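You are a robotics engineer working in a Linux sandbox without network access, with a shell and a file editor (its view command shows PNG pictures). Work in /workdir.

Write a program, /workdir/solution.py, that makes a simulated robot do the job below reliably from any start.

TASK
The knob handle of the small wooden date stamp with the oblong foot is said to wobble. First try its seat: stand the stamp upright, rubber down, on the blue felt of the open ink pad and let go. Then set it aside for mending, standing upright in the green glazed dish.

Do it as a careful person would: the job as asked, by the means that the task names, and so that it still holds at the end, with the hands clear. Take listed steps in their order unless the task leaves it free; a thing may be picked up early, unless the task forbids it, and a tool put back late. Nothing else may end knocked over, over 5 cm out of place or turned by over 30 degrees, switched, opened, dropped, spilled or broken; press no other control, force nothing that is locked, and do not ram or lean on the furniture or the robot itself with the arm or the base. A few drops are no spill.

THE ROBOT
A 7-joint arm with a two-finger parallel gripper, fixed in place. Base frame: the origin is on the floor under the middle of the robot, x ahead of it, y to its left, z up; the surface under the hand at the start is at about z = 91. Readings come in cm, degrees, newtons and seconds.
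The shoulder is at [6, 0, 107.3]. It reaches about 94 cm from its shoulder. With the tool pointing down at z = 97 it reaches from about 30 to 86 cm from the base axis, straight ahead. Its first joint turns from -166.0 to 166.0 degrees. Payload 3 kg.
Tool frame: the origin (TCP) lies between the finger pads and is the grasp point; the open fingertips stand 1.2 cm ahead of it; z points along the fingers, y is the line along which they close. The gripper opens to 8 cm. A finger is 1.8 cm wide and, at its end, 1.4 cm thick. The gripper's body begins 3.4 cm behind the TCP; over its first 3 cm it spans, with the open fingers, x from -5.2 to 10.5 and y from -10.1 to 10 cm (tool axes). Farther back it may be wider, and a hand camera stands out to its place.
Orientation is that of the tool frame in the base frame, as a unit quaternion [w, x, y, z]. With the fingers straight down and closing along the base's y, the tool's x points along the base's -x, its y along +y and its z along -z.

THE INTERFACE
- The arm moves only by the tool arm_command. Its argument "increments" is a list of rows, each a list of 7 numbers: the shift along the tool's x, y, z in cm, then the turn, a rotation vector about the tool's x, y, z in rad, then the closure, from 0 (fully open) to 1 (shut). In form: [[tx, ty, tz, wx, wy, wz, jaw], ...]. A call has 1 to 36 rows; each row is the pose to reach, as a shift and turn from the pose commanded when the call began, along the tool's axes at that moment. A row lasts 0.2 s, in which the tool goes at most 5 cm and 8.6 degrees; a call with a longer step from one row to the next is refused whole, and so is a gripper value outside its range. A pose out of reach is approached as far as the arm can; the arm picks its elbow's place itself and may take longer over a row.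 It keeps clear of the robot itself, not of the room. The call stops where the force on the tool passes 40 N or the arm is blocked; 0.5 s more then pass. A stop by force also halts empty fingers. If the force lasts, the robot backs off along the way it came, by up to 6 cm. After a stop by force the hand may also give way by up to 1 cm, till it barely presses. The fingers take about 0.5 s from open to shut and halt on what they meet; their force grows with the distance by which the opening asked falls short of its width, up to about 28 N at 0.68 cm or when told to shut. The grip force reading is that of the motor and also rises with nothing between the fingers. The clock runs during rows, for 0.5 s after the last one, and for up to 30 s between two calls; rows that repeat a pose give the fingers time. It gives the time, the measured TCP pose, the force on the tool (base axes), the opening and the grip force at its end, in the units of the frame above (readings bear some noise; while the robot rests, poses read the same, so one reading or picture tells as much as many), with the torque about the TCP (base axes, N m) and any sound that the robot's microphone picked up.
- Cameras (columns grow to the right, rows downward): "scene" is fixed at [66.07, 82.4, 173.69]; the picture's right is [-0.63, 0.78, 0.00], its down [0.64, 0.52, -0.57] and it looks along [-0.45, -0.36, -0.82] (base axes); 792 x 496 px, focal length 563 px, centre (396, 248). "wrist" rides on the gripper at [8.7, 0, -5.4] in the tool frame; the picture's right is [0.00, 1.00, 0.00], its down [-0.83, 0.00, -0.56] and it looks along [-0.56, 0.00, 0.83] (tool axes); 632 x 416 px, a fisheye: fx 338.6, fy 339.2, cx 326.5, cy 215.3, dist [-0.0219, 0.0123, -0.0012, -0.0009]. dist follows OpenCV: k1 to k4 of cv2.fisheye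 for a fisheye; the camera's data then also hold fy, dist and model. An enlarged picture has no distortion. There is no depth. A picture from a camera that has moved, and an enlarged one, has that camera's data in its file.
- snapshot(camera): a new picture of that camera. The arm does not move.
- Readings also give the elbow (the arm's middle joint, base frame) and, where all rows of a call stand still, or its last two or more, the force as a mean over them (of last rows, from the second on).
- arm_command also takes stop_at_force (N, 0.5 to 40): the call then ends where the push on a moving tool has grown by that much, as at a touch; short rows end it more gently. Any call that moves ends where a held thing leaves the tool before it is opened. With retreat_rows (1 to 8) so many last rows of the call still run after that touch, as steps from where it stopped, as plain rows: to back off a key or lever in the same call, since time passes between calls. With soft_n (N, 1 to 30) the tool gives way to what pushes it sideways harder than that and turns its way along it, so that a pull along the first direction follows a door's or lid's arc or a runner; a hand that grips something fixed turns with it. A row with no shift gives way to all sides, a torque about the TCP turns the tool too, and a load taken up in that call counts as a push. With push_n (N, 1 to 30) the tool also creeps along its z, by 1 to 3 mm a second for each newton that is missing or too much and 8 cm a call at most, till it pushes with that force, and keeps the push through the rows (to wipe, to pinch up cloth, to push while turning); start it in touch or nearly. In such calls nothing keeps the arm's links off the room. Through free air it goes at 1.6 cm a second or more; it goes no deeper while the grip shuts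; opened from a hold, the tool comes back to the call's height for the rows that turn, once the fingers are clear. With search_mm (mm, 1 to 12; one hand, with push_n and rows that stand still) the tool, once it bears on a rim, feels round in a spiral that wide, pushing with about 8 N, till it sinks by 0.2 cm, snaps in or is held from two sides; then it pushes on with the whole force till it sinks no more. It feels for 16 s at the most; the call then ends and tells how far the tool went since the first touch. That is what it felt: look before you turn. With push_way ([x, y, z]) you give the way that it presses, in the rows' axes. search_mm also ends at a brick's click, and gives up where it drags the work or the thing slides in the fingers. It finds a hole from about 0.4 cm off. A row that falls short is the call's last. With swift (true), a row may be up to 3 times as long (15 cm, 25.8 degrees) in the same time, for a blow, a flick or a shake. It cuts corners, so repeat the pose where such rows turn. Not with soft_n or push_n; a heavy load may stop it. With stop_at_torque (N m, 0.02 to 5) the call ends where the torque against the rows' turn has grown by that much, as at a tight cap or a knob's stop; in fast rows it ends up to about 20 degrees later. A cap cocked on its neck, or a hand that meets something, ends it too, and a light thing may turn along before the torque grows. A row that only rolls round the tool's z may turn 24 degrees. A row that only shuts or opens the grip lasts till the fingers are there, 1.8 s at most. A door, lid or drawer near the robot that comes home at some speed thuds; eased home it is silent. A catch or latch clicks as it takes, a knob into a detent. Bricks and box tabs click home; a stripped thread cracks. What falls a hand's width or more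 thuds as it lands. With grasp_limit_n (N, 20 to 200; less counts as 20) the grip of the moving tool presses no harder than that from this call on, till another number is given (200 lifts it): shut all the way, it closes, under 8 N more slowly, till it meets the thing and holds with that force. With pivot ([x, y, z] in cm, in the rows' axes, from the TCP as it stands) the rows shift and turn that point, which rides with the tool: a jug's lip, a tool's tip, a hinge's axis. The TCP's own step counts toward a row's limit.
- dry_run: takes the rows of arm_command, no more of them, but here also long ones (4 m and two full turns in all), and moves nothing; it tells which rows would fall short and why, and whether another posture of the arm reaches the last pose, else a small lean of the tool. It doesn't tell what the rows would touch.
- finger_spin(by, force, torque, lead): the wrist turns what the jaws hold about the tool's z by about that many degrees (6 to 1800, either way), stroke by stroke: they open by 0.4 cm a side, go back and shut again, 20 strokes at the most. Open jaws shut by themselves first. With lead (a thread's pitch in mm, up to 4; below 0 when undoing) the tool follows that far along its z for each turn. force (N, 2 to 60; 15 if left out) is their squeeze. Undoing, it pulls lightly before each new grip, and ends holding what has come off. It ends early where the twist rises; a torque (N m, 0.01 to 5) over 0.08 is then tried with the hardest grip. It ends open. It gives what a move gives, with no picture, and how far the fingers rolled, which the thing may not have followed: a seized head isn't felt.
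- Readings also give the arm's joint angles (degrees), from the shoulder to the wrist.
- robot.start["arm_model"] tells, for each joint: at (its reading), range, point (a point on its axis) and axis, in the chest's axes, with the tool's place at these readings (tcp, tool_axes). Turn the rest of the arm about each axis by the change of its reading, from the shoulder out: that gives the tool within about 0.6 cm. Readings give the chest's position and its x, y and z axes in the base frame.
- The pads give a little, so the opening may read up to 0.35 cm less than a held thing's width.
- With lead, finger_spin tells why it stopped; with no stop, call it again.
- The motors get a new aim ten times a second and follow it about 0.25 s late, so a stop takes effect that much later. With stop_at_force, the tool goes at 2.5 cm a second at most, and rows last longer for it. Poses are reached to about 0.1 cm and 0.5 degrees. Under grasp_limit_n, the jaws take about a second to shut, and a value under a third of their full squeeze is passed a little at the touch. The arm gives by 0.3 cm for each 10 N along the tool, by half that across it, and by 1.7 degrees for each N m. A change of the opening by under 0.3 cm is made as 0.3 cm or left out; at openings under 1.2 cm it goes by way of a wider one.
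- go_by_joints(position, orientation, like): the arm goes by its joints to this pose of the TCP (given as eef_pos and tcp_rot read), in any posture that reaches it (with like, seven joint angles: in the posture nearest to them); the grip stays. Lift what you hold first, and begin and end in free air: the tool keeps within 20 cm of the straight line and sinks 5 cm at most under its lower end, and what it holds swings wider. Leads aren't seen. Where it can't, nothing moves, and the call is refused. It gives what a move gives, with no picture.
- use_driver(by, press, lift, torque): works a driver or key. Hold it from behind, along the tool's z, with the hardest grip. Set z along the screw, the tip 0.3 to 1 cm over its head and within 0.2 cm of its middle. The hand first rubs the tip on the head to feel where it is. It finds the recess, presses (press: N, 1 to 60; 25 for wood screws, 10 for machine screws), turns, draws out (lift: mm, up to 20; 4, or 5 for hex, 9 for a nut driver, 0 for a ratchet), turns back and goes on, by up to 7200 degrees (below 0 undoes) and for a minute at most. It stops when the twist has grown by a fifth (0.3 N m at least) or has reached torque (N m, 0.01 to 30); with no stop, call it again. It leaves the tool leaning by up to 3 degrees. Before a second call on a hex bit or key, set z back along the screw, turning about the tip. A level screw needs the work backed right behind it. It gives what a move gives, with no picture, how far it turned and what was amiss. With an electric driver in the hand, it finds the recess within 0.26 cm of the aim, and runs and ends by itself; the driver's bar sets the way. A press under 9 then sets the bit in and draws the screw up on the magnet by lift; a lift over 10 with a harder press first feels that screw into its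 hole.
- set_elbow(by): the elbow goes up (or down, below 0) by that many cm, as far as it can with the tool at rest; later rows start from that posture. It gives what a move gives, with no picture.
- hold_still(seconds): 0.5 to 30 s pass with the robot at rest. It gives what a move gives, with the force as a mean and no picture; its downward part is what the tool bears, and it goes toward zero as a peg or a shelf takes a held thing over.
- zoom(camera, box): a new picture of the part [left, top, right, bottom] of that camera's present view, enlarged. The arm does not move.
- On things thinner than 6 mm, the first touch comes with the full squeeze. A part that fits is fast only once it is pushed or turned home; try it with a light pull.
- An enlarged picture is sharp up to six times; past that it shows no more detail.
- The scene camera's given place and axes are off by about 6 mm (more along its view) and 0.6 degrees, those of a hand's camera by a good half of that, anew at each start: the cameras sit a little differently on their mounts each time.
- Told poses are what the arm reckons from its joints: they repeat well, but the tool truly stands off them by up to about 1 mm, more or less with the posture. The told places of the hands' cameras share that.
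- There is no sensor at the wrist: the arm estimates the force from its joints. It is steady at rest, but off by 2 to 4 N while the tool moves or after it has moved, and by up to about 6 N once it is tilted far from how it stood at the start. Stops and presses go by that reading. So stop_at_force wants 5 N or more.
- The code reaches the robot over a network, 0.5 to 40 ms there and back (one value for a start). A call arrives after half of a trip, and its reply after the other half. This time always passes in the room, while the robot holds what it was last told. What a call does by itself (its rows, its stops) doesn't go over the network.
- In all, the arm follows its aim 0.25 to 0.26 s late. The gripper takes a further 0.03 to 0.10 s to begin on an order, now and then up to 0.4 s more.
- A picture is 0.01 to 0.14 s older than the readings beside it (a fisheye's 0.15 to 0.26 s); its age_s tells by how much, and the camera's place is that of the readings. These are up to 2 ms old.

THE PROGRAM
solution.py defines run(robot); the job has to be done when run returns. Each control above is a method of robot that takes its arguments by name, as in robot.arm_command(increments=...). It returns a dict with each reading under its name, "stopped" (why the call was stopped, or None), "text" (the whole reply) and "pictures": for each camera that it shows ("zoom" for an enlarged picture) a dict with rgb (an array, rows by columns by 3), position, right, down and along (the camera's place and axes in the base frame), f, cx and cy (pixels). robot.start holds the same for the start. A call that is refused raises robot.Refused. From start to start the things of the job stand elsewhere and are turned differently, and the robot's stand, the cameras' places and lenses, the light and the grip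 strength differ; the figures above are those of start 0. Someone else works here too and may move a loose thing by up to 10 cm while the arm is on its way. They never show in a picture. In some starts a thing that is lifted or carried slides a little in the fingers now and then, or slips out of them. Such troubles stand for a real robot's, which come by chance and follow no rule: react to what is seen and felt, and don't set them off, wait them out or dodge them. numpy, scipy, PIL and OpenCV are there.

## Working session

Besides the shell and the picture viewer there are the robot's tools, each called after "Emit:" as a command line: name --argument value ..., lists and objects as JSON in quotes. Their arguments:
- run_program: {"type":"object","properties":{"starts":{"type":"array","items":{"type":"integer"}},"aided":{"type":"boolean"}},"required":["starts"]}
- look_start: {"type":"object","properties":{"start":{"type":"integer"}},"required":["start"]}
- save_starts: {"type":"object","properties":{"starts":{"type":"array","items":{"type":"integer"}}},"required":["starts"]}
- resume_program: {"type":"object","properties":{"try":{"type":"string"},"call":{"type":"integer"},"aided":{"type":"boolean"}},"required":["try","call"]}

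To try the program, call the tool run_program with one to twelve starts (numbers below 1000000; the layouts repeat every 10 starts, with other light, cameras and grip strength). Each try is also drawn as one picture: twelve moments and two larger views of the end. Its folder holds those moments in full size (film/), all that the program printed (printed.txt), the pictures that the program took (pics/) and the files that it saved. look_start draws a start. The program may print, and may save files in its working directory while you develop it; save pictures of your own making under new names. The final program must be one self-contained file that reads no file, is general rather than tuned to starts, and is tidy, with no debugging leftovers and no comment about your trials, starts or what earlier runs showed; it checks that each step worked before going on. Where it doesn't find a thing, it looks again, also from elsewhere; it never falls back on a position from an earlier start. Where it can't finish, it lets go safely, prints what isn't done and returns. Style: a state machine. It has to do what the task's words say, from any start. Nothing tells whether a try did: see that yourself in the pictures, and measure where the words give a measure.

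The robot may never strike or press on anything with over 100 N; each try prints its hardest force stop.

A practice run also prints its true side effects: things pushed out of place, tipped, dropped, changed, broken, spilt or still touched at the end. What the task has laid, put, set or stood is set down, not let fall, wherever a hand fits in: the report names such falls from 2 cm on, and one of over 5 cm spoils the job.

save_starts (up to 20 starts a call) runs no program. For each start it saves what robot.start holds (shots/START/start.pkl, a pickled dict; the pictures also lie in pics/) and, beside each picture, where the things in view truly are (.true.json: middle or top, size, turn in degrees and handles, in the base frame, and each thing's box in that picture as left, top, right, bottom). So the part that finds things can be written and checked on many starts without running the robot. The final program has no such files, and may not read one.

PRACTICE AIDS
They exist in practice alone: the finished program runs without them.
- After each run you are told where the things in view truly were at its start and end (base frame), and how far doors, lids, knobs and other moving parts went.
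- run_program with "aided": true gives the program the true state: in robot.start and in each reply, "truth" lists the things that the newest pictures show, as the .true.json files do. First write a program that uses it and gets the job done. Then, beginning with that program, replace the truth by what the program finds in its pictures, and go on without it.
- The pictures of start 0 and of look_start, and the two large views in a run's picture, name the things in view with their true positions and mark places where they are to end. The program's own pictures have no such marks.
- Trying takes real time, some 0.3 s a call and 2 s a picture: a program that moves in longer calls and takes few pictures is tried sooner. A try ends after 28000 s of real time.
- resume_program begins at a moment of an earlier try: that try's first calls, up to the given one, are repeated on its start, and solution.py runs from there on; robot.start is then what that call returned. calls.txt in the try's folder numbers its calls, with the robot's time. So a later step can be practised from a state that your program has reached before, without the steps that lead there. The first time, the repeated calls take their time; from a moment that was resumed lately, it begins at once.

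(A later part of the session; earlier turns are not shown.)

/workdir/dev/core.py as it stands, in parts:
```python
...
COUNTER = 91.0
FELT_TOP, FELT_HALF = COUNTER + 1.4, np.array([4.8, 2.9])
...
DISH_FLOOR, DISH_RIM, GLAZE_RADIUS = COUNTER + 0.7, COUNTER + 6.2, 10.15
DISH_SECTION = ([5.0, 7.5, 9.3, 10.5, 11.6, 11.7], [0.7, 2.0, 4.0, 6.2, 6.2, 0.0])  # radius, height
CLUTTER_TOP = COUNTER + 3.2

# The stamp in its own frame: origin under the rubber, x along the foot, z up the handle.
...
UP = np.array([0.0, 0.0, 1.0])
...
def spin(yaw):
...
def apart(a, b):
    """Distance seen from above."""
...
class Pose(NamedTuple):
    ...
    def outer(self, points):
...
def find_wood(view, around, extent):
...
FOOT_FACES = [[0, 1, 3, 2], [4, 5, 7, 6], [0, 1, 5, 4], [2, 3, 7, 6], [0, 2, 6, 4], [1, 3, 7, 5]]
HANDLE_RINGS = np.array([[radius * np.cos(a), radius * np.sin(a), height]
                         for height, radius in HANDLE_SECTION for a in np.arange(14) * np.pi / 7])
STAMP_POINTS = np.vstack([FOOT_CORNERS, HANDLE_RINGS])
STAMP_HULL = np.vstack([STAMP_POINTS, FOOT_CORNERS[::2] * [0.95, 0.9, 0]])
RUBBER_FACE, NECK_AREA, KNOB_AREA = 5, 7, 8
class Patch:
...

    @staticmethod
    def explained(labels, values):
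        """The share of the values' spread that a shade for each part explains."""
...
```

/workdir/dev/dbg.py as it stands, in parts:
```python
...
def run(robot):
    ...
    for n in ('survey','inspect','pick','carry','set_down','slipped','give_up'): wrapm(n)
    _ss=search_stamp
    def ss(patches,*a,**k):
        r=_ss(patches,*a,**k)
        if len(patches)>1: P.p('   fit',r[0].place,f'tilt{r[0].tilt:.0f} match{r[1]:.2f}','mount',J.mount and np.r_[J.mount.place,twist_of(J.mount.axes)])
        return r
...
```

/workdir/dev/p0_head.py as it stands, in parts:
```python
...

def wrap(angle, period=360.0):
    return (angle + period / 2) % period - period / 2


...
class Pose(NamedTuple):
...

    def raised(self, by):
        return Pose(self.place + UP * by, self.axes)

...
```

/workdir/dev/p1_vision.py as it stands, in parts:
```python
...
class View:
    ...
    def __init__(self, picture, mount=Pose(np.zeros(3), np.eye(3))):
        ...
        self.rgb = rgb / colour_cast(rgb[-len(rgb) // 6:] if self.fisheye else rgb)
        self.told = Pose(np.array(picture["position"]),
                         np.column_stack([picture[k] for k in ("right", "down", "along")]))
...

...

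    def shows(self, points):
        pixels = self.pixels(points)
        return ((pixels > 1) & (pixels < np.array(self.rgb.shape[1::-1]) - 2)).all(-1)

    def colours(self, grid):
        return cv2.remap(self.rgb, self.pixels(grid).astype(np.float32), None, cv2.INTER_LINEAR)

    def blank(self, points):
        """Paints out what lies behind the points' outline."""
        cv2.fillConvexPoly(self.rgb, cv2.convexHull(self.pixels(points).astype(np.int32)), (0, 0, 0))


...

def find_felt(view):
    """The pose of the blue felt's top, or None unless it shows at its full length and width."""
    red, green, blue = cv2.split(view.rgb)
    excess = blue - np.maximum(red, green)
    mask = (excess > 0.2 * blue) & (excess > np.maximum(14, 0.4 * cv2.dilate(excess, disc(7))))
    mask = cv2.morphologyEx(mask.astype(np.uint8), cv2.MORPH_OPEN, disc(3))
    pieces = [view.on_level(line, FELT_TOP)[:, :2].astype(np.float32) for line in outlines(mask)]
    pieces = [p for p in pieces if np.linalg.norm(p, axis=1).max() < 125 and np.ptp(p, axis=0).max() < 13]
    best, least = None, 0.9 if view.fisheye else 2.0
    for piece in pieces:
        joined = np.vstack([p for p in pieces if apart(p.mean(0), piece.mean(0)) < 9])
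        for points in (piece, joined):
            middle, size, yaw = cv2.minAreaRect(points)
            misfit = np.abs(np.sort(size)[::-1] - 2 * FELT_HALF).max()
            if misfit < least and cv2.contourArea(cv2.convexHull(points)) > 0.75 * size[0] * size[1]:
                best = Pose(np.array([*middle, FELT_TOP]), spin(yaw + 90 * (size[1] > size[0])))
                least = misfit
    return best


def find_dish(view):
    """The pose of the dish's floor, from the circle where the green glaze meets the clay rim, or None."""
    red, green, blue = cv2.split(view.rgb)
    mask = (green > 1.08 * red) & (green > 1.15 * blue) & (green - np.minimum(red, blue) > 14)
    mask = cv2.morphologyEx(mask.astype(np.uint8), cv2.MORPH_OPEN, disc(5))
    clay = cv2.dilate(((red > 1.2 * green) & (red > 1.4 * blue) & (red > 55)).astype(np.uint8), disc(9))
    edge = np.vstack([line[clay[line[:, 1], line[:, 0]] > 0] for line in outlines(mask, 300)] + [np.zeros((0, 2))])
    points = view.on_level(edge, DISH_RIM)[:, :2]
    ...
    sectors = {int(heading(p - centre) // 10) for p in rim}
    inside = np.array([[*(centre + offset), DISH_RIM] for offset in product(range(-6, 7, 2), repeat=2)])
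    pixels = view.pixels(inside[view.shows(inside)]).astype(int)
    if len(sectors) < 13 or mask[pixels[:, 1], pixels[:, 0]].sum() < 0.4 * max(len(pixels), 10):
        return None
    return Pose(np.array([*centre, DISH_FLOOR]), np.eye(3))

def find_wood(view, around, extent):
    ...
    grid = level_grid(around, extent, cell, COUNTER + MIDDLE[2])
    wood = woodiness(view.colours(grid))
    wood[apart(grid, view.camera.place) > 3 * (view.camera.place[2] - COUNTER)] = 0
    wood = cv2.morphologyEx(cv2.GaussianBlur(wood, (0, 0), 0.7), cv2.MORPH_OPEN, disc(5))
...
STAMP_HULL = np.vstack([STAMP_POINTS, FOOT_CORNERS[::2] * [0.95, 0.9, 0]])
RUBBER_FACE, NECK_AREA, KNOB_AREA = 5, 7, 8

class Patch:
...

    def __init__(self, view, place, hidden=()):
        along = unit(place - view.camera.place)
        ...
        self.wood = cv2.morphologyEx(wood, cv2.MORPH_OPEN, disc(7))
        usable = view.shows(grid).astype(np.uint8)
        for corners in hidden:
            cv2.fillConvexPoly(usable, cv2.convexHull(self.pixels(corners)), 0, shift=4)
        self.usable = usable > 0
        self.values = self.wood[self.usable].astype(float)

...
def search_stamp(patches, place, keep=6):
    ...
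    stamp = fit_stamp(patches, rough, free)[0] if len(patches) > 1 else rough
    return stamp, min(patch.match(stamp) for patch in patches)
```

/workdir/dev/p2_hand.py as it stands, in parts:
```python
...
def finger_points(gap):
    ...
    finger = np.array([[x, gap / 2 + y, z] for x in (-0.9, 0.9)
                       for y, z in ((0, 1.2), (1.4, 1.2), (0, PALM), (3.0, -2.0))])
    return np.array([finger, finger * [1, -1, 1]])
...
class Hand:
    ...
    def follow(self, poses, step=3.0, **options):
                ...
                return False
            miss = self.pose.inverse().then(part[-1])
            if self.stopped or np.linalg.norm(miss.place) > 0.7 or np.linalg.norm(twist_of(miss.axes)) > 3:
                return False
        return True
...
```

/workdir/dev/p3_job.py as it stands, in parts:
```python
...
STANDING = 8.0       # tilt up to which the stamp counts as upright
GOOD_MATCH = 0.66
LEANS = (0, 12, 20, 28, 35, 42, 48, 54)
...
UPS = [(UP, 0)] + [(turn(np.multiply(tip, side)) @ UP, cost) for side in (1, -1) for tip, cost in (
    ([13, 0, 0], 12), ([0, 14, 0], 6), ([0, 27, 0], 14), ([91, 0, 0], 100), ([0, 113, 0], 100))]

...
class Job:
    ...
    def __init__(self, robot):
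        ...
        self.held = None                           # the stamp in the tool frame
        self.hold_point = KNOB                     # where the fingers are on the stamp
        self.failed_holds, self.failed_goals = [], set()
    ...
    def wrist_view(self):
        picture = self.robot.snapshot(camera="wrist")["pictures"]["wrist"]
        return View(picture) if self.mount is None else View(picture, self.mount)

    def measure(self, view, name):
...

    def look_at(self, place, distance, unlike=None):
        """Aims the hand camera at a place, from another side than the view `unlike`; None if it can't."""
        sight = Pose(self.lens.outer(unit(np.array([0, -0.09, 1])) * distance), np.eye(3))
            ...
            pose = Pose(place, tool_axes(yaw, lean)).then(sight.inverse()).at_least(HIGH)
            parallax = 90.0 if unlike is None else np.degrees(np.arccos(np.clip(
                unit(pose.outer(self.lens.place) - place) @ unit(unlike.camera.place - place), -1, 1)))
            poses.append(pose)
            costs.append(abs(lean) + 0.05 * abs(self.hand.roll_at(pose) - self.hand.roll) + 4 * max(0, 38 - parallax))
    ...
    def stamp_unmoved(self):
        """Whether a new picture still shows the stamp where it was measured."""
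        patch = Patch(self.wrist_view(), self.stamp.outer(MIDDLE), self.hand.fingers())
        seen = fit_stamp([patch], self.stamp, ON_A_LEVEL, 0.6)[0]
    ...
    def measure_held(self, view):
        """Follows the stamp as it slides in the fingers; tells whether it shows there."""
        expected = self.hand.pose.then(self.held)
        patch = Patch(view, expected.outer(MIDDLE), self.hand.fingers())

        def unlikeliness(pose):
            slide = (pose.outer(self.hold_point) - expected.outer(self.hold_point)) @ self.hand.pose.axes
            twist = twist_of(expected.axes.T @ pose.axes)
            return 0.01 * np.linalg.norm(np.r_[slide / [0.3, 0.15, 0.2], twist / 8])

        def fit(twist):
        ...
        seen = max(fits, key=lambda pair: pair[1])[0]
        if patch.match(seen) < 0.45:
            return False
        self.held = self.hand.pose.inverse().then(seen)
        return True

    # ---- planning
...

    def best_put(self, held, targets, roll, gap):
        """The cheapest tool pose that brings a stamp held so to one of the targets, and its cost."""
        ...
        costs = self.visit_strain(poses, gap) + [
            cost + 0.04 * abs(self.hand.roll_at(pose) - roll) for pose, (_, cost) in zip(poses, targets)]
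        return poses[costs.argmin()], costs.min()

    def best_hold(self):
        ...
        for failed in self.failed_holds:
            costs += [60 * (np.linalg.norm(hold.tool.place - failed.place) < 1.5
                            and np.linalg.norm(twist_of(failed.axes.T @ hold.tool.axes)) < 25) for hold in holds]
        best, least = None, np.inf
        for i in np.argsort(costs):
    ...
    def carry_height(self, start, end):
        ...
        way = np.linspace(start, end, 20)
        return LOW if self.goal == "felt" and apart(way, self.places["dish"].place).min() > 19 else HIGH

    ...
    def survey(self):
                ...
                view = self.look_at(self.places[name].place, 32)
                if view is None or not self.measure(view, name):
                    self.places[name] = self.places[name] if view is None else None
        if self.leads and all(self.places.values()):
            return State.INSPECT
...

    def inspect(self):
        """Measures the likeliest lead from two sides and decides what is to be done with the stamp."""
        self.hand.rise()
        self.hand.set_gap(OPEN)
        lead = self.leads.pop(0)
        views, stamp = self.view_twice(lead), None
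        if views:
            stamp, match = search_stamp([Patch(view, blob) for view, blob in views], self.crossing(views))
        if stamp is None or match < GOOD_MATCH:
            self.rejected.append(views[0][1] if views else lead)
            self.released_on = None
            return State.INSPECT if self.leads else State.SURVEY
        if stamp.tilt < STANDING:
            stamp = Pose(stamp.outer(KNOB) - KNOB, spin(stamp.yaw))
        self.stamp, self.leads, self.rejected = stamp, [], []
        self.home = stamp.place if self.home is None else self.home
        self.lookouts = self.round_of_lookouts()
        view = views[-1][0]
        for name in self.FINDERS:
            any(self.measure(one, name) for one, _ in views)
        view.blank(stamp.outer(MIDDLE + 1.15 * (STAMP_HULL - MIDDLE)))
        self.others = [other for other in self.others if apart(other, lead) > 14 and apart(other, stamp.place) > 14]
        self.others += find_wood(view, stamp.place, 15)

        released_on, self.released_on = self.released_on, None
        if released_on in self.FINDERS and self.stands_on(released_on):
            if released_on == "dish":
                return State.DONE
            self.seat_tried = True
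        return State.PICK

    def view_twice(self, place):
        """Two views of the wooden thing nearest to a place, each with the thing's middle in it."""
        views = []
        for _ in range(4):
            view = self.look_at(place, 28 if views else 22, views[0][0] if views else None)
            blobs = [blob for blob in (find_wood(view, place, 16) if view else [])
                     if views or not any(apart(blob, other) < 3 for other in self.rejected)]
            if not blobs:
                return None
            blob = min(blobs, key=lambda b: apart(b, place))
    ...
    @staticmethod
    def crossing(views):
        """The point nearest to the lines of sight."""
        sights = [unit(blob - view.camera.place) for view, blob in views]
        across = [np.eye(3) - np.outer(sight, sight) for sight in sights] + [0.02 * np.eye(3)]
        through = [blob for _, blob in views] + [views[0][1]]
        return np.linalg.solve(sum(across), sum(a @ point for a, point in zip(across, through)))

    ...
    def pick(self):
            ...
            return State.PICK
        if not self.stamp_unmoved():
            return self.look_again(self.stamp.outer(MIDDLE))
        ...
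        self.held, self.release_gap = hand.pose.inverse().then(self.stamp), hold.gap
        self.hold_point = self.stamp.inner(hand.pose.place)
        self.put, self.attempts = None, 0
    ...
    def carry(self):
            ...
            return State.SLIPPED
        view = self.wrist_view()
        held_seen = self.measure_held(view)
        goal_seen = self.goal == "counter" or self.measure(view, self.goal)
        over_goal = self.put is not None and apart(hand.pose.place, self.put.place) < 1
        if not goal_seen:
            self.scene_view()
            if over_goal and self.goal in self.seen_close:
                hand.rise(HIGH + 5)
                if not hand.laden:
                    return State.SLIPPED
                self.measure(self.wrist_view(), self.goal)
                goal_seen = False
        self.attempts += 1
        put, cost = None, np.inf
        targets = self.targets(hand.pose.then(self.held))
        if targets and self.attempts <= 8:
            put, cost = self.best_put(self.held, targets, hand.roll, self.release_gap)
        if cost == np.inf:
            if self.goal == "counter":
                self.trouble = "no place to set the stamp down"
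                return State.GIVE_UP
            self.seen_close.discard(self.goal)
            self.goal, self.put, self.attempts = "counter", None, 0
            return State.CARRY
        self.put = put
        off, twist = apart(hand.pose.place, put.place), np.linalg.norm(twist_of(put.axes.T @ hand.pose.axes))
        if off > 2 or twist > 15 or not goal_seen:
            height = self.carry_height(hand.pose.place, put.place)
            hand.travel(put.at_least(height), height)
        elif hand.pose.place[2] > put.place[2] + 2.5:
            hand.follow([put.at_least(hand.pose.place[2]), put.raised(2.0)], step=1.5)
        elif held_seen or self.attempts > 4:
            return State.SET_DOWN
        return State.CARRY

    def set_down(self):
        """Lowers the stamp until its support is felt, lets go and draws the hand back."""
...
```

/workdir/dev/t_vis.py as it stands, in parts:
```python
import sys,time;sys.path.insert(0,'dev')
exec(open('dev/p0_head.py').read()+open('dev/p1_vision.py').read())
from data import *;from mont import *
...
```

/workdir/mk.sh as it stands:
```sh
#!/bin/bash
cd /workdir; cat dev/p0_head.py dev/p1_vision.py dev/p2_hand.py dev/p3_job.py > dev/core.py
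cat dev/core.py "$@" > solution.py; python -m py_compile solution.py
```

View /workdir/dev/a.png

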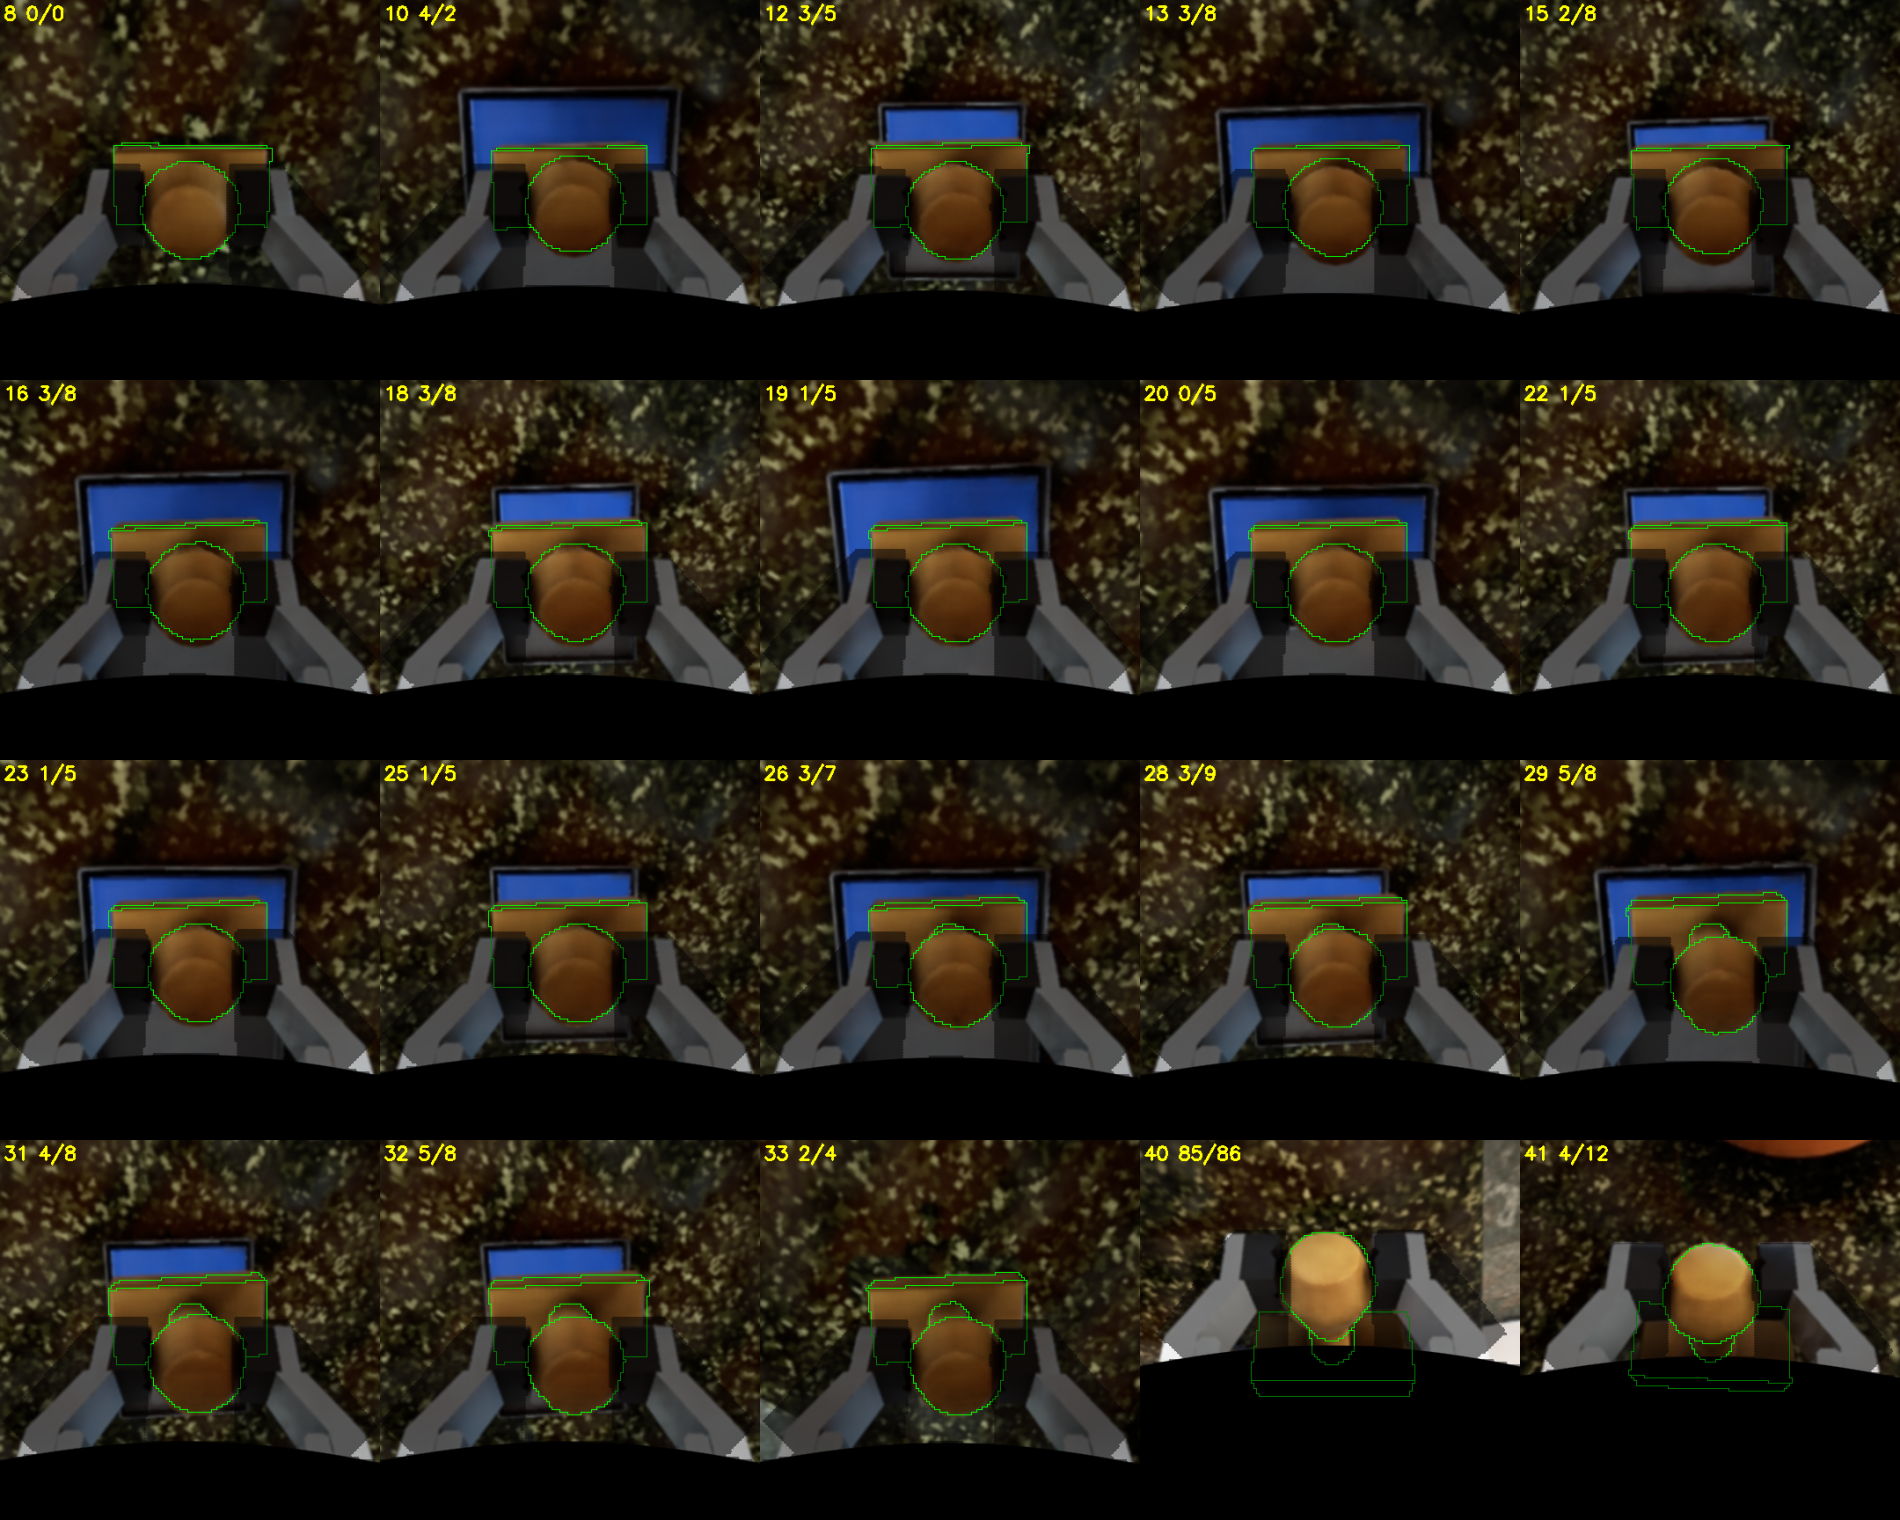

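```bash
cd /workdir; python - <<'E'
import re
s=open('dev/p1_vision.py').read()
# hidden mask
s=s.replace('''        self.told = Pose(np.array(picture["position"]),''','''        self.hidden = np.zeros(rgb.shape[:2], np.uint8)
        self.told = Pose(np.array(picture["position"]),''')
s=s.replace('''    def shows(self, points):
        pixels = self.pixels(points)
        return ((pixels > 1) & (pixels < np.array(self.rgb.shape[1::-1]) - 2)).all(-1)

    def colours(self, grid):
        return cv2.remap(self.rgb, self.pixels(grid).astype(np.float32), None, cv2.INTER_LINEAR)

    def blank(self, points):
        """Paints out what lies behind the points' outline."""
        cv2.fillConvexPoly(self.rgb, cv2.convexHull(self.pixels(points).astype(np.int32)), (0, 0, 0))
''','''    def sample(self, image, grid, outside=0):
        return cv2.remap(image, self.pixels(grid).astype(np.float32), None, cv2.INTER_LINEAR, borderValue=outside)

    def colours(self, grid):
        return self.sample(self.rgb, grid)

    def shows(self, grid):
        return self.sample(self.hidden, grid, outside=255) == 0

    def hide(self, *bodies):
        """Marks what lies behind the outline of each set of points as not seen."""
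        for points in bodies:
            cv2.fillConvexPoly(self.hidden, cv2.convexHull(self.pixels(points).astype(np.int32)), 255)
''')
a=s.index('def find_felt'); b=s.index('def find_dish')
s=s[:a]+'''def find_felt(view):
    """The pose of the blue felt's top, or None; parts of it may be hidden while its edges still place it."""
    red, green, blue = cv2.split(view.rgb)
    excess = blue - np.maximum(red, green)
    mask = (excess > 0.2 * blue) & (excess > np.maximum(14, 0.4 * cv2.dilate(excess, disc(7))))
    mask = cv2.morphologyEx(mask.astype(np.uint8), cv2.MORPH_OPEN, disc(3))
    pieces = [view.on_level(line, FELT_TOP)[:, :2].astype(np.float32) for line in outlines(mask)]
    pieces = [p for p in pieces if np.linalg.norm(p, axis=1).max() < 125 and np.ptp(p, axis=0).max() < 13]
    face = level_grid((0, 0), 1, 0.04, 0.0) * [*FELT_HALF, 0] + [*FELT_HALF * 0.02, 0]
    slack, fits = (0.4, 0.12) if view.fisheye else (1.0, 0.3), []
    for piece in pieces:
        joined = np.vstack([p for p in pieces if apart(p.mean(0), piece.mean(0)) < 9])
        for points, across in product((piece, joined), (0, 1)):
            middle, size, yaw = cv2.minAreaRect(points)
            axes, spare = spin(yaw + 90 * across), FELT_HALF - np.roll(size, across) / 2
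            for shift in product((0, -1, 1), repeat=2) if spare.min() > -slack[0] else ():
                felt = Pose([*middle, FELT_TOP] + axes @ [*spare * shift, 0], axes)
                is_blue = view.sample(mask, felt.outer(face)) > 0
                bare = np.mean(view.shows(felt.outer(face)) & ~is_blue)
                if bare < slack[1] and is_blue.mean() > max(0.15, 2.5 * bare):
                    fits.append((bare - is_blue.mean() + 0.012 * np.abs(shift).sum(), felt))
    fits.sort(key=lambda fit: fit[0])
    rivals = [felt for misfit, felt in fits if misfit < fits[0][0] + 0.015]
    return rivals[0] if rivals and max(apart(felt.place, rivals[0].place) for felt in rivals) < 1 else None


'''+s[b:]
s=s.replace('''    inside = np.array([[*(centre + offset), DISH_RIM] for offset in product(range(-6, 7, 2), repeat=2)])
    pixels = view.pixels(inside[view.shows(inside)]).astype(int)
    if len(sectors) < 13 or mask[pixels[:, 1], pixels[:, 0]].sum() < 0.4 * max(len(pixels), 10):
''','''    inside = level_grid(centre + 1, 7, 2, DISH_RIM)
    if len(sectors) < 13 or view.sample(mask, inside).sum() < 0.4 * max(view.shows(inside).sum(), 10):
''')
s=s.replace('''    wood = woodiness(view.colours(grid))
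    wood[apart''','''    wood = woodiness(view.colours(grid)) * view.shows(grid)
    wood[apart''')
s=s.replace("def __init__(self, view, place, hidden=()):","def __init__(self, view, place):")
s=s.replace('''        usable = view.shows(grid).astype(np.uint8)
        for corners in hidden:
            cv2.fillConvexPoly(usable, cv2.convexHull(self.pixels(corners)), 0, shift=4)
        self.usable = usable > 0
''','''        self.usable = view.shows(grid)
''')
open('dev/p1_vision.py','w').write(s)
E
cat dev/t_vis.py
```

```text
import sys,time;sys.path.insert(0,'dev')
exec(open('dev/p0_head.py').read()+open('dev/p1_vision.py').read())
from data import *;from mont import *
D=shots()+logs('006*')
for nm,fn,key in (('felt',find_felt,'ink padT'),('dish',find_dish,'quince bowlT')):
  for cam in ('scene','wrist'):
    E=[];miss=[];bad=[];t0=time.time();n=0
    for e in D:
        if e['cam']!=cam: continue
        v=View(e['pic']);r=fn(v);t=e['T'].get(key);n+=1
        if r is None:
            if t and v.shows(np.array(t['top'])) and (cam=='scene' or apart(t['top'],v.camera.place)<30): miss.append(e['name']+e['tag'])
            continue
        if not t: bad.append(e['name']+e['tag']+'?');continue
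        d=apart(r.place,t['top']);y=wrap(r.yaw-t['yaw'],180) if nm=='felt' else 0
        if d>(3 if cam=='scene' else .8) or abs(y)>6: bad.append((e['name']+e['tag'],round(d,1),round(y)))
        E.append((d,abs(y)))
    E=np.array(E);print(nm,cam,len(E),'med',np.median(E,0).round(2),'max',E.max(0).round(2),'t',round((time.time()-t0)/n,3));print('  miss',miss);print('  bad',bad)
```

```bash
cd /workdir; python - <<'E'
s=open('dev/p2_hand.py').read()
s=s.replace("((0, 1.2), (1.4, 1.2), (0, PALM), (3.0, -2.0))","((0, 1.2), (1.4, 1.2), (0, PALM), (3.2, -2.0), (4.4, PALM))")
open('dev/p2_hand.py','w').write(s)
E
cat > dev/t_vis.py <<'E'
import sys,time;sys.path.insert(0,'dev')
exec(open('dev/p0_head.py').read()+open('dev/p1_vision.py').read()+open('dev/p2_hand.py').read())
from data import *;from mont import *
D=(shots() if len(sys.argv)<3 else [])+logs(sys.argv[1])
def mk(e):
    v=View(e['pic'],Pose(*e['mount'])) if e.get('mount') and e['cam']=='wrist' else View(e['pic'])
    if e['cam']=='wrist' and 'gap' in e:
        P=Pose(*e['pose']);v.hide(*P.outer(finger_points(e['gap'])))
        if e['jaw']==1 and e['gap']>.8 and e.get('held'):
            st=P.then(Pose(*e['held']));v.hide(st.outer(MIDDLE+1.15*(STAMP_HULL-MIDDLE)))
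    return v
for nm,fn,key in (('felt',find_felt,'ink padT'),('dish',find_dish,'quince bowlT')):
  for cam in ('scene','wrist'):
    E=[];miss=[];bad=[];t0=time.time();n=0
    for i,e in enumerate(D):
        if e['cam']!=cam: continue
        v=mk(e);r=fn(v);t=e['T'].get(key);n+=1;name=f"{i}/{e['name']}{e['tag']}"
        near=t and apart(t['top'],v.camera.place)<1.2*(v.camera.place[2]-92)
        if r is None:
            if t and v.shows(np.array([[t['top']]]))[0,0] and cam=='scene' or cam=='wrist' and near and (apart(t['top'],e['pose'][0])<6 if 'pose' in e else 0): miss.append(name)
            continue
        if not t: bad.append(name+'?');continue
        if cam=='wrist' and not near: continue
        d=apart(r.place,t['top']);y=wrap(r.yaw-t['yaw'],180) if nm=='felt' else 0
        if d>(3 if cam=='scene' else .7) or abs(y)>6: bad.append((name,round(float(d),1),round(y)))
        E.append((d,abs(y)))
    E=np.array(E);print(nm,cam,len(E),'med',np.median(E,0).round(2),'max',E.max(0).round(2),'t',round((time.time()-t0)/n,3));print('  miss',miss[:30]);print('  bad',bad[:30])
E
python dev/t_vis.py '008*'
```

```text
felt scene 131 med [1.1  0.42] max [5.01 2.07] t 0.083
  miss ['183/008:0pick', '206/008:1pick', '226/008:8carry', '229/008:8carry', '232/008:8carry', '236/008:8carry', '239/008:8carry', '242/008:8carry', '245/008:8carry', '426/008:9pick']
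  bad [('82/41start', 5.0, 2), ('150/900075start', 3.3, 1)]
felt wrist 66 med [0.31 0.3 ] max [1.01 1.27] t 0.021
  miss ['181/008:0inspect', '182/008:0inspect', '184/008:0pick', '185/008:0pick', '204/008:1inspect', '205/008:1inspect', '207/008:1pick', '208/008:1pick', '423/008:9inspect', '424/008:9inspect', '427/008:9pick', '428/008:9pick']
  bad [('69/34start', 1.0, -1), ('133/500066start', 1.0, 0), ('410/008:9survey', 0.8, 0)]
dish scene 136 med [1.2 0. ] max [3.55 0.  ] t 0.084
  miss ['224/008:8carry', '382/008:8pick', '392/008:8pick', '397/008:8pick']
  bad [('78/39start', 3.6, 0), '226/008:8carry?', '239/008:8carry?']
dish wrist 35 med [0.29 0.  ] max [1.3 0. ] t 0.015
  miss []
  bad [('23/11start', 0.7, 0), ('43/21start', 1.3, 0), ('81/40start', 0.8, 0), ('119/59start', 1.0, 0), ('137/500068start', 1.2, 0), ('149/900074start', 1.0, 0), ('157/900078start', 0.8, 0)]
```

```bash
cd /workdir; python - <<'E'
s=open('dev/p1_vision.py').read()
s=s.replace('''HANDLE_RINGS = np.array([[radius * np.cos(a), radius * np.sin(a), height]
                         for height, radius in HANDLE_SECTION for a in np.arange(14) * np.pi / 7])
''','''HANDLE_RINGS, REEL_RINGS = [np.array([[radius * np.cos(a), radius * np.sin(a), height] for height, radius in section
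                                      for a in np.arange(14) * np.pi / 7]) for section in (HANDLE_SECTION, REEL_SECTION)]
''')
s=s.replace('''    @staticmethod
    def explained''','''    def reel_score(self, place):
        """As `score`, for the cotton reel: two wooden flanges with thread between them."""
        pixels = self.pixels(REEL_RINGS + [*place[:2], COUNTER]).reshape(3, -1, 2)
        labels = np.zeros((self.SIZE, self.SIZE), np.uint8)
        for label, part in zip((NECK_AREA, RUBBER_FACE, KNOB_AREA), pixels):
            cv2.fillConvexPoly(labels, cv2.convexHull(part), label, shift=4)
        return self.explained(labels[self.usable], self.values)

    @staticmethod
    def explained''')
s+='''

def is_reel(patches, stamp):
    """Whether the reel explains the patches better than this pose of the stamp."""
    start = stamp.outer(MIDDLE)[:2]
    fit = minimize(lambda place: -np.mean([patch.reel_score(place) for patch in patches]), start, method="Nelder-Mead",
                   options={"initial_simplex": start + np.eye(3, 2, -1), "xatol": 0.05, "fatol": 1e-3})
    return -fit.fun > np.mean([patch.score(stamp) for patch in patches]) - 0.02, -fit.fun
'''
open('dev/p1_vision.py','w').write(s)
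s=open('dev/p0_head.py').read()
s=s.replace("CLUTTER_TOP = COUNTER + 3.2\n","REEL_SECTION = [(0, 2.0), (0.35, 2.0), (0.35, 1.6), (2.65, 1.6), (2.65, 2.0), (3.0, 2.0)]  # height, radius\nCLUTTER_TOP = COUNTER + 3.2\n")
open('dev/p0_head.py','w').write(s)
E
./mk.sh dev/dbg.py
cat > dev/t_insp.py <<'E'
import sys,time;sys.path.insert(0,'dev')
from core import *
from data import *;from mont import *
np.set_printoptions(precision=2,suppress=True,linewidth=200)
L=logs(sys.argv[1]);n=0
for i in range(len(L)-2):
    a,b,c=L[i:i+3]
    if not(a['tag']==b['tag']=='inspect' and c['tag']!='inspect' and a['name']==b['name']):continue
    if a['name']=='008:8' and n>16 and i%7: continue
    n+=1
    m=c['mount'] and Pose(*c['mount']);V=[View(e['pic'],m) if m else View(e['pic']) for e in (a,b)]
    aim=V[1].on_level(V[1].centre+[0,-30],93.8)
    views=[(v,min(find_wood(v,aim,16),key=lambda x:apart(x,aim))) for v in V]
    P=[Patch(v,bl) for v,bl in views];st,mt=search_stamp(P,Job.crossing(views))
    t=b['T'].get('date stamp');err=t and st.outer(UP*3.5)-t['centre']
    print(i,a['name'],f"tilt{st.tilt:.0f}/{t and t['tilt']}",err,np.array([p.match(st) for p in P]),f"score {np.mean([p.score(st) for p in P]):.2f}",is_reel(P,st))
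E
python dev/t_insp.py '008*'
```

```text
7 008:0 tilt43/0 [-8.18 20.04 -1.58] [0.64 0.7 ] score 0.48 (np.True_, np.float64(0.5286735039744082))
12 008:0 tilt1/0 [ 0.06 -0.15  0.07] [0.89 0.83] score 0.64 (np.False_, np.float64(0.15126856808487832))
21 008:0 tilt2/0 [ 0.01  0.01 -0.23] [0.82 0.78] score 0.58 (np.False_, np.float64(0.2212046293094051))
30 008:0 tilt0/0 [ 0.09 -0.03 -0.29] [0.7  0.93] score 0.88 (np.False_, np.float64(0.535020394273109))
35 008:1 tilt1/0 [-0.06 -0.12  0.04] [0.86 0.88] score 0.69 (np.False_, np.float64(0.2432891866311614))
44 008:1 tilt2/0 [-0.05 -0.   -0.09] [0.86 0.83] score 0.73 (np.False_, np.float64(0.27812096442964435))
53 008:1 tilt2/0 [-0.12 -0.41 -0.09] [0.92 0.85] score 0.93 (np.False_, np.float64(0.4290025467817278))
58 008:8 tilt0/0 [ 0.08 -0.13  0.14] [0.91 0.8 ] score 0.72 (np.False_, np.float64(0.292473391432836))
90 008:8 tilt89/91 [ 0.04 -0.24 -0.08] [0.88 0.83] score 0.70 (np.False_, np.float64(0.20765764252823044))
98 008:8 tilt0/0 [ 0.05 -0.08  0.14] [0.84 0.85] score 0.66 (np.False_, np.float64(0.2886501546351115))
103 008:8 tilt0/0 [ 0.03 -0.07  0.06] [0.85 0.89] score 0.68 (np.False_, np.float64(0.27840390430446743))
109 008:8 tilt88/91 [ 0.15 -0.13  0.09] [0.82 0.86] score 0.65 (np.False_, np.float64(0.1666590279040555))
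117 008:8 tilt1/0 [ 0.15 -0.08  0.16] [0.85 0.83] score 0.64 (np.False_, np.float64(0.2814907567284525))
124 008:8 tilt16/113 [-0.11  0.07  1.6 ] [0.55 0.58] score 0.44 (np.False_, np.float64(0.28245840774562997))
127 008:8 tilt56/113 [20.85 25.8  -0.2 ] [0.75 0.73] score 0.58 (np.True_, np.float64(0.6582225794030702))
132 008:8 tilt58/113 [21.12 25.64  0.02] [0.76 0.75] score 0.54 (np.True_, np.float64(0.6066617929947781))
137 008:8 tilt53/113 [20.7  25.81 -0.21] [0.74 0.73] score 0.53 (np.True_, np.float64(0.589495813037249))
147 008:8 tilt56/113 [20.99 25.61 -0.03] [0.78 0.76] score 0.56 (np.True_, np.float64(0.6111110202934789))
161 008:8 tilt60/113 [20.7  25.95 -0.14] [0.71 0.74] score 0.53 (np.True_, np.float64(0.6110694651582174))
210 008:8 tilt73/113 [19.87 25.95  0.23] [0.71 0.72] score 0.53 (np.True_, np.float64(0.593995764453751))
245 008:8 tilt71/113 [20.1  25.99  0.24] [0.67 0.76] score 0.55 (np.True_, np.float64(0.6051287340355089))
251 008:9 tilt0/0 [-0.21 -0.04  0.15] [0.93 0.86] score 0.78 (np.False_, np.float64(0.3442514565409298))
264 008:9 tilt2/0 [-0.26 -0.08  0.16] [0.83 0.81] score 0.83 (np.False_, np.float64(0.23249278630334214))
272 008:9 tilt1/0 [-0.32 -0.07  0.03] [0.84 0.85] score 0.67 (np.False_, np.float64(0.3185384983055952))
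```

```bash
cd /workdir; python - <<'E'
s=open('dev/p1_vision.py').read()
s=s.replace("return -fit.fun > np.mean([patch.score(stamp) for patch in patches]) - 0.02, -fit.fun","return -fit.fun > np.mean([patch.score(stamp) for patch in patches]) - 0.08")
s=s.replace('"""Whether the reel explains the patches better than this pose of the stamp."""','"""Whether the reel explains the patches about as well as this pose of the stamp."""')
s=s.replace("return stamp, min(patch.match(stamp) for patch in patches)","return stamp, np.mean([patch.match(stamp) for patch in patches])")
open('dev/p1_vision.py','w').write(s)

s=open('dev/p0_head.py').read()
s=s.replace('''def wrap(angle''','''def angle_between(axes, other):
    return np.linalg.norm(twist_of(axes.T @ other))


def wrap(angle''')
s=s.replace('''    def raised(self, by):''','''    def near(self, other, distance, angle):
        return np.linalg.norm(self.place - other.place) < distance and angle_between(self.axes, other.axes) < angle

    def raised(self, by):''')
open('dev/p0_head.py','w').write(s)

s=open('dev/p2_hand.py').read()
s=s.replace('''            miss = self.pose.inverse().then(part[-1])
            if self.stopped or np.linalg.norm(miss.place) > 0.7 or np.linalg.norm(twist_of(miss.axes)) > 3:
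''','''            if self.stopped or not self.pose.near(part[-1], 0.7, 3):
''')
open('dev/p2_hand.py','w').write(s)

s=open('dev/p3_job.py').read()
def rep(a,b):
    global s
    assert s.count(a)==1,a
    s=s.replace(a,b)
rep("GOOD_MATCH = 0.66","FAIR_MATCH, GOOD_MATCH = 0.62, 0.78")
rep("([13, 0, 0], 12), ([0, 14, 0], 6)","([13, 0, 0], 6), ([0, 14, 0], 4)")
rep('''        self.hold_point = KNOB ''','''        self.held_axes = None                      # its axes as planned with; small slides leave them
        self.hold_point = KNOB ''')
rep('''        return View(picture) if self.mount is None else View(picture, self.mount)
''','''        view = View(picture) if self.mount is None else View(picture, self.mount)
        view.hide(*self.hand.fingers())
        return view
''')
rep('''    def look_at(self, place, distance, unlike=None):
        """Aims the hand camera at a place, from another side than the view `unlike`; None if it can't."""''',
'''    def look_at(self, place, distance, unlike=()):
        """Aims the hand camera at a place, from another side than the views `unlike`; None if it can't."""''')
rep('''            parallax = 90.0 if unlike is None else np.degrees(np.arccos(np.clip(
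                unit(pose.outer(self.lens.place) - place) @ unit(unlike.camera.place - place), -1, 1)))
''','''            side = unit(pose.outer(self.lens.place) - place)
            parallax = np.degrees(np.arccos(max([side @ unit(view.camera.place - place) for view in unlike] + [0]) - 1e-6))
''')
rep("Patch(self.wrist_view(), self.stamp.outer(MIDDLE), self.hand.fingers())","Patch(self.wrist_view(), self.stamp.outer(MIDDLE))")
rep("Patch(view, expected.outer(MIDDLE), self.hand.fingers())","Patch(view, expected.outer(MIDDLE))")
rep('''        """Follows the stamp as it slides in the fingers; tells whether it shows there."""''','''        """Follows the stamp as it slides in the fingers, and hides it in the view."""''')
rep('''            slide = (pose.outer(self.hold_point) - expected.outer(self.hold_point)) @ self.hand.pose.axes
            twist = twist_of(expected.axes.T @ pose.axes)
            return 0.01 * np.linalg.norm(np.r_[slide / [0.3, 0.15, 0.2], twist / 8])
''','''            change = [pose.outer(self.hold_point) - expected.outer(self.hold_point), twist_of(pose.axes @ expected.axes.T)]
            return 0.01 * np.linalg.norm(change @ self.hand.pose.axes / [[0.3, 0.15, 0.2], [3, 8, 5]])
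''')
rep('''        if patch.match(seen) < 0.45:
            return False
        self.held = self.hand.pose.inverse().then(seen)
        return True
''','''        if patch.match(seen) > 0.45:
            self.held = self.hand.pose.inverse().then(seen)
        if angle_between(self.held.axes, self.held_axes) > 8:
            self.held_axes = self.held.axes
        view.hide(self.hand.pose.then(self.held).outer(STAMP_OUTLINE))
''')
rep('''    def best_put(self, held, targets, roll, gap):''','''    def best_put(self, held, targets, roll, gap, favoured=None):''')
rep('''            cost + 0.04 * abs(self.hand.roll_at(pose) - roll) for pose, (_, cost) in zip(poses, targets)]
''','''            cost + 0.04 * abs(self.hand.roll_at(pose) - roll) - 8 * bool(favoured and pose.near(favoured, 2, 4))
            for pose, (_, cost) in zip(poses, targets)]
''')
rep('''            costs += [60 * (np.linalg.norm(hold.tool.place - failed.place) < 1.5
                            and np.linalg.norm(twist_of(failed.axes.T @ hold.tool.axes)) < 25) for hold in holds]
''','''            costs += [60 * hold.tool.near(failed, 1.5, 25) for hold in holds]
''')
rep("min() > 19 else HIGH","min() > 21 else HIGH")
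rep('''                if view is None or not self.measure(view, name):
                    self.places[name] = self.places[name] if view is None else None
''','''                if view and not self.measure(view, name):
                    self.places[name] = None
''')
a=s.index("    def inspect(self):"); b=s.index("    @staticmethod\n    def crossing")
s=s[:a]+'''    def inspect(self):
        """Measures the likeliest lead from several sides and checks where the stamp was last let go."""
        self.hand.rise()
        self.hand.set_gap(OPEN)
        lead, stamp = self.leads.pop(0), None
        sights = self.first_sight(lead)
        while sights and len(sights) < 4 and self.add_sight(sights):
            patches = [Patch(view, blob) for view, blob in sights]
            stamp, match = search_stamp(patches, self.crossing(sights), keep=4 * len(sights))
            if is_reel(patches, stamp) or match < FAIR_MATCH - 0.2:
                match = 0
                break
            if match > GOOD_MATCH and (stamp.tilt < STANDING or len(sights) > 2):
                break
        if stamp is None or match < FAIR_MATCH:
            self.rejected.append(sights[0][1] if sights else lead)
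            return State.INSPECT if self.leads else State.SURVEY
        if stamp.tilt < STANDING:
            stamp = Pose(stamp.outer(KNOB) - KNOB, spin(stamp.yaw))
        self.stamp, self.leads, self.rejected = stamp, [], []
        self.home = stamp.place if self.home is None else self.home
        self.lookouts = self.round_of_lookouts()
        for view, _ in sights:
            view.hide(stamp.outer(STAMP_OUTLINE))
            for name in self.FINDERS:
                self.measure(view, name)
        self.others = [other for other in self.others if apart(other, lead) > 14 and apart(other, stamp.place) > 14]
        self.others += find_wood(sights[-1][0], stamp.place, 15)

        released_on, self.released_on = self.released_on, None
        if released_on in self.FINDERS and self.stands_on(released_on):
            if released_on == "dish":
                return State.DONE
            self.seat_tried = True
        return State.PICK

    def first_sight(self, place):
        """A near view of the wooden thing nearest to a place, with the thing's middle; in a list, empty if none."""
        for _ in range(3):
            view = self.look_at(place, 22)
            blobs = [blob for blob in (find_wood(view, place, 16) if view else [])
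                     if not any(apart(blob, other) < 3 for other in self.rejected)]
            if not blobs:
                break
            aim, place = place, min(blobs, key=lambda blob: apart(blob, place))
            if apart(aim, place) < 3.5:
                return [(view, place)]
        return []

    def add_sight(self, sights):
        """Adds a view of the same thing from a new side; tells whether it showed there."""
        first, place = sights[0]
        view = self.look_at(place, 28 if len(sights) == 1 else 24, [view for view, _ in sights])
        blobs = [blob for blob in (find_wood(view, place, 12) if view else []) if apart(blob, place) < 5]
        if not blobs:
            return False
        sights.append((view, min(blobs, key=lambda blob: apart(blob, place))))
        if self.mount is None:
            self.mount = find_mount(first, view, place)
            for view, _ in sights if self.mount else ():
                view.camera = view.told.then(self.mount)
        return True

'''+s[b:]
rep('''    def crossing(views):
        """The point nearest to the lines of sight."""
        sights = [unit(blob - view.camera.place) for view, blob in views]
        across = [np.eye(3) - np.outer(sight, sight) for sight in sights] + [0.02 * np.eye(3)]
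        through = [blob for _, blob in views] + [views[0][1]]
''','''    def crossing(sights):
        """The point nearest to the lines of sight."""
        rays = [unit(blob - view.camera.place) for view, blob in sights]
        across = [np.eye(3) - np.outer(ray, ray) for ray in rays] + [0.02 * np.eye(3)]
        through = [blob for _, blob in sights] + [sights[0][1]]
''')
a=s.index("        if not self.stamp_unmoved():"); b=s.index("        self.hold_point = self.stamp.inner")
s=s[:a]+'''        around_it = (self.stamp_unmoved() and hand.follow([hold.tool.raised(4.0)], step=2.0)
                     and hand.follow([hold.tool], 0.5, stop_at_force=8) and self.stamp_unmoved())
        if around_it:
            hand.set_gap(0)
        if not around_it or abs(hand.gap - hold.width) > 0.5:
            self.failed_holds.append(hold.tool)
            hand.set_gap(hold.gap)
            return self.look_again(self.stamp.outer(MIDDLE))
        self.held, self.release_gap = hand.pose.inverse().then(self.stamp), hold.gap
        self.held_axes = self.held.axes
'''+s[b:]
a=s.index("        view = self.wrist_view()\n        held_seen"); b=s.index("    def set_down")
s=s[:a]+'''        view = self.wrist_view()
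        self.measure_held(view)
        over_goal = self.put is not None and apart(hand.pose.place, self.put.place) < 1
        lowered = over_goal and hand.pose.place[2] < self.put.place[2] + 2.5
        goal_seen = self.goal == "counter" or self.measure(view, self.goal) or lowered
        if not goal_seen:
            self.scene_view()
            view = self.look_at(self.places[self.goal].place, 32) if over_goal else None
            if view:
                self.measure(view, self.goal)
            if not hand.laden:
                return State.SLIPPED
        self.attempts += 1
        held = Pose(self.held.place, self.held_axes)
        targets = self.targets(hand.pose.then(held)) if self.attempts <= 8 else []
        put, cost = self.best_put(held, targets, hand.roll, self.release_gap, self.put) if targets else (None, np.inf)
        if cost == np.inf:
            if self.goal == "counter":
                self.trouble = "no place to set the stamp down"
                return State.GIVE_UP
            self.seen_close.discard(self.goal)
            self.goal, self.put, self.attempts = "counter", None, 0
            return State.CARRY
        self.put = put
        if not goal_seen or apart(hand.pose.place, put.place) > 2 or angle_between(put.axes, hand.pose.axes) > 18:
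            height = self.carry_height(hand.pose.place, put.place)
            hand.travel(put.at_least(height), height)
        elif not lowered:
            hand.follow([put.at_least(hand.pose.place[2]), put.raised(2.0)], step=1.5)
        else:
            return State.SET_DOWN
        return State.CARRY

'''+s[b:]
open('dev/p3_job.py','w').write(s)
s=open('dev/p1_vision.py').read()
s=s.replace("RUBBER_FACE, NECK_AREA","STAMP_OUTLINE = MIDDLE + 1.15 * (STAMP_HULL - MIDDLE)\nRUBBER_FACE, NECK_AREA",1)
open('dev/p1_vision.py','w').write(s)
E
sed -i 's/    _ss=search_stamp/    _ss=search_stamp/; s/tilt{r\[0\].tilt:.0f} match{r\[1\]:.2f}/n{len(patches)} tilt{r[0].tilt:.0f} match{r[1]:.2f}/' dev/dbg.py
./mk.sh dev/dbg.py; python -m pyflakes solution.py 2>/dev/null; grep -n "released_on" dev/p3_job.py
```

```text
90:        self.released_on = None
364:        released_on, self.released_on = self.released_on, None
365:        if released_on in self.FINDERS and self.stands_on(released_on):
366:            if released_on == "dish":
495:        self.released_on, self.failed_holds = self.goal, []
```

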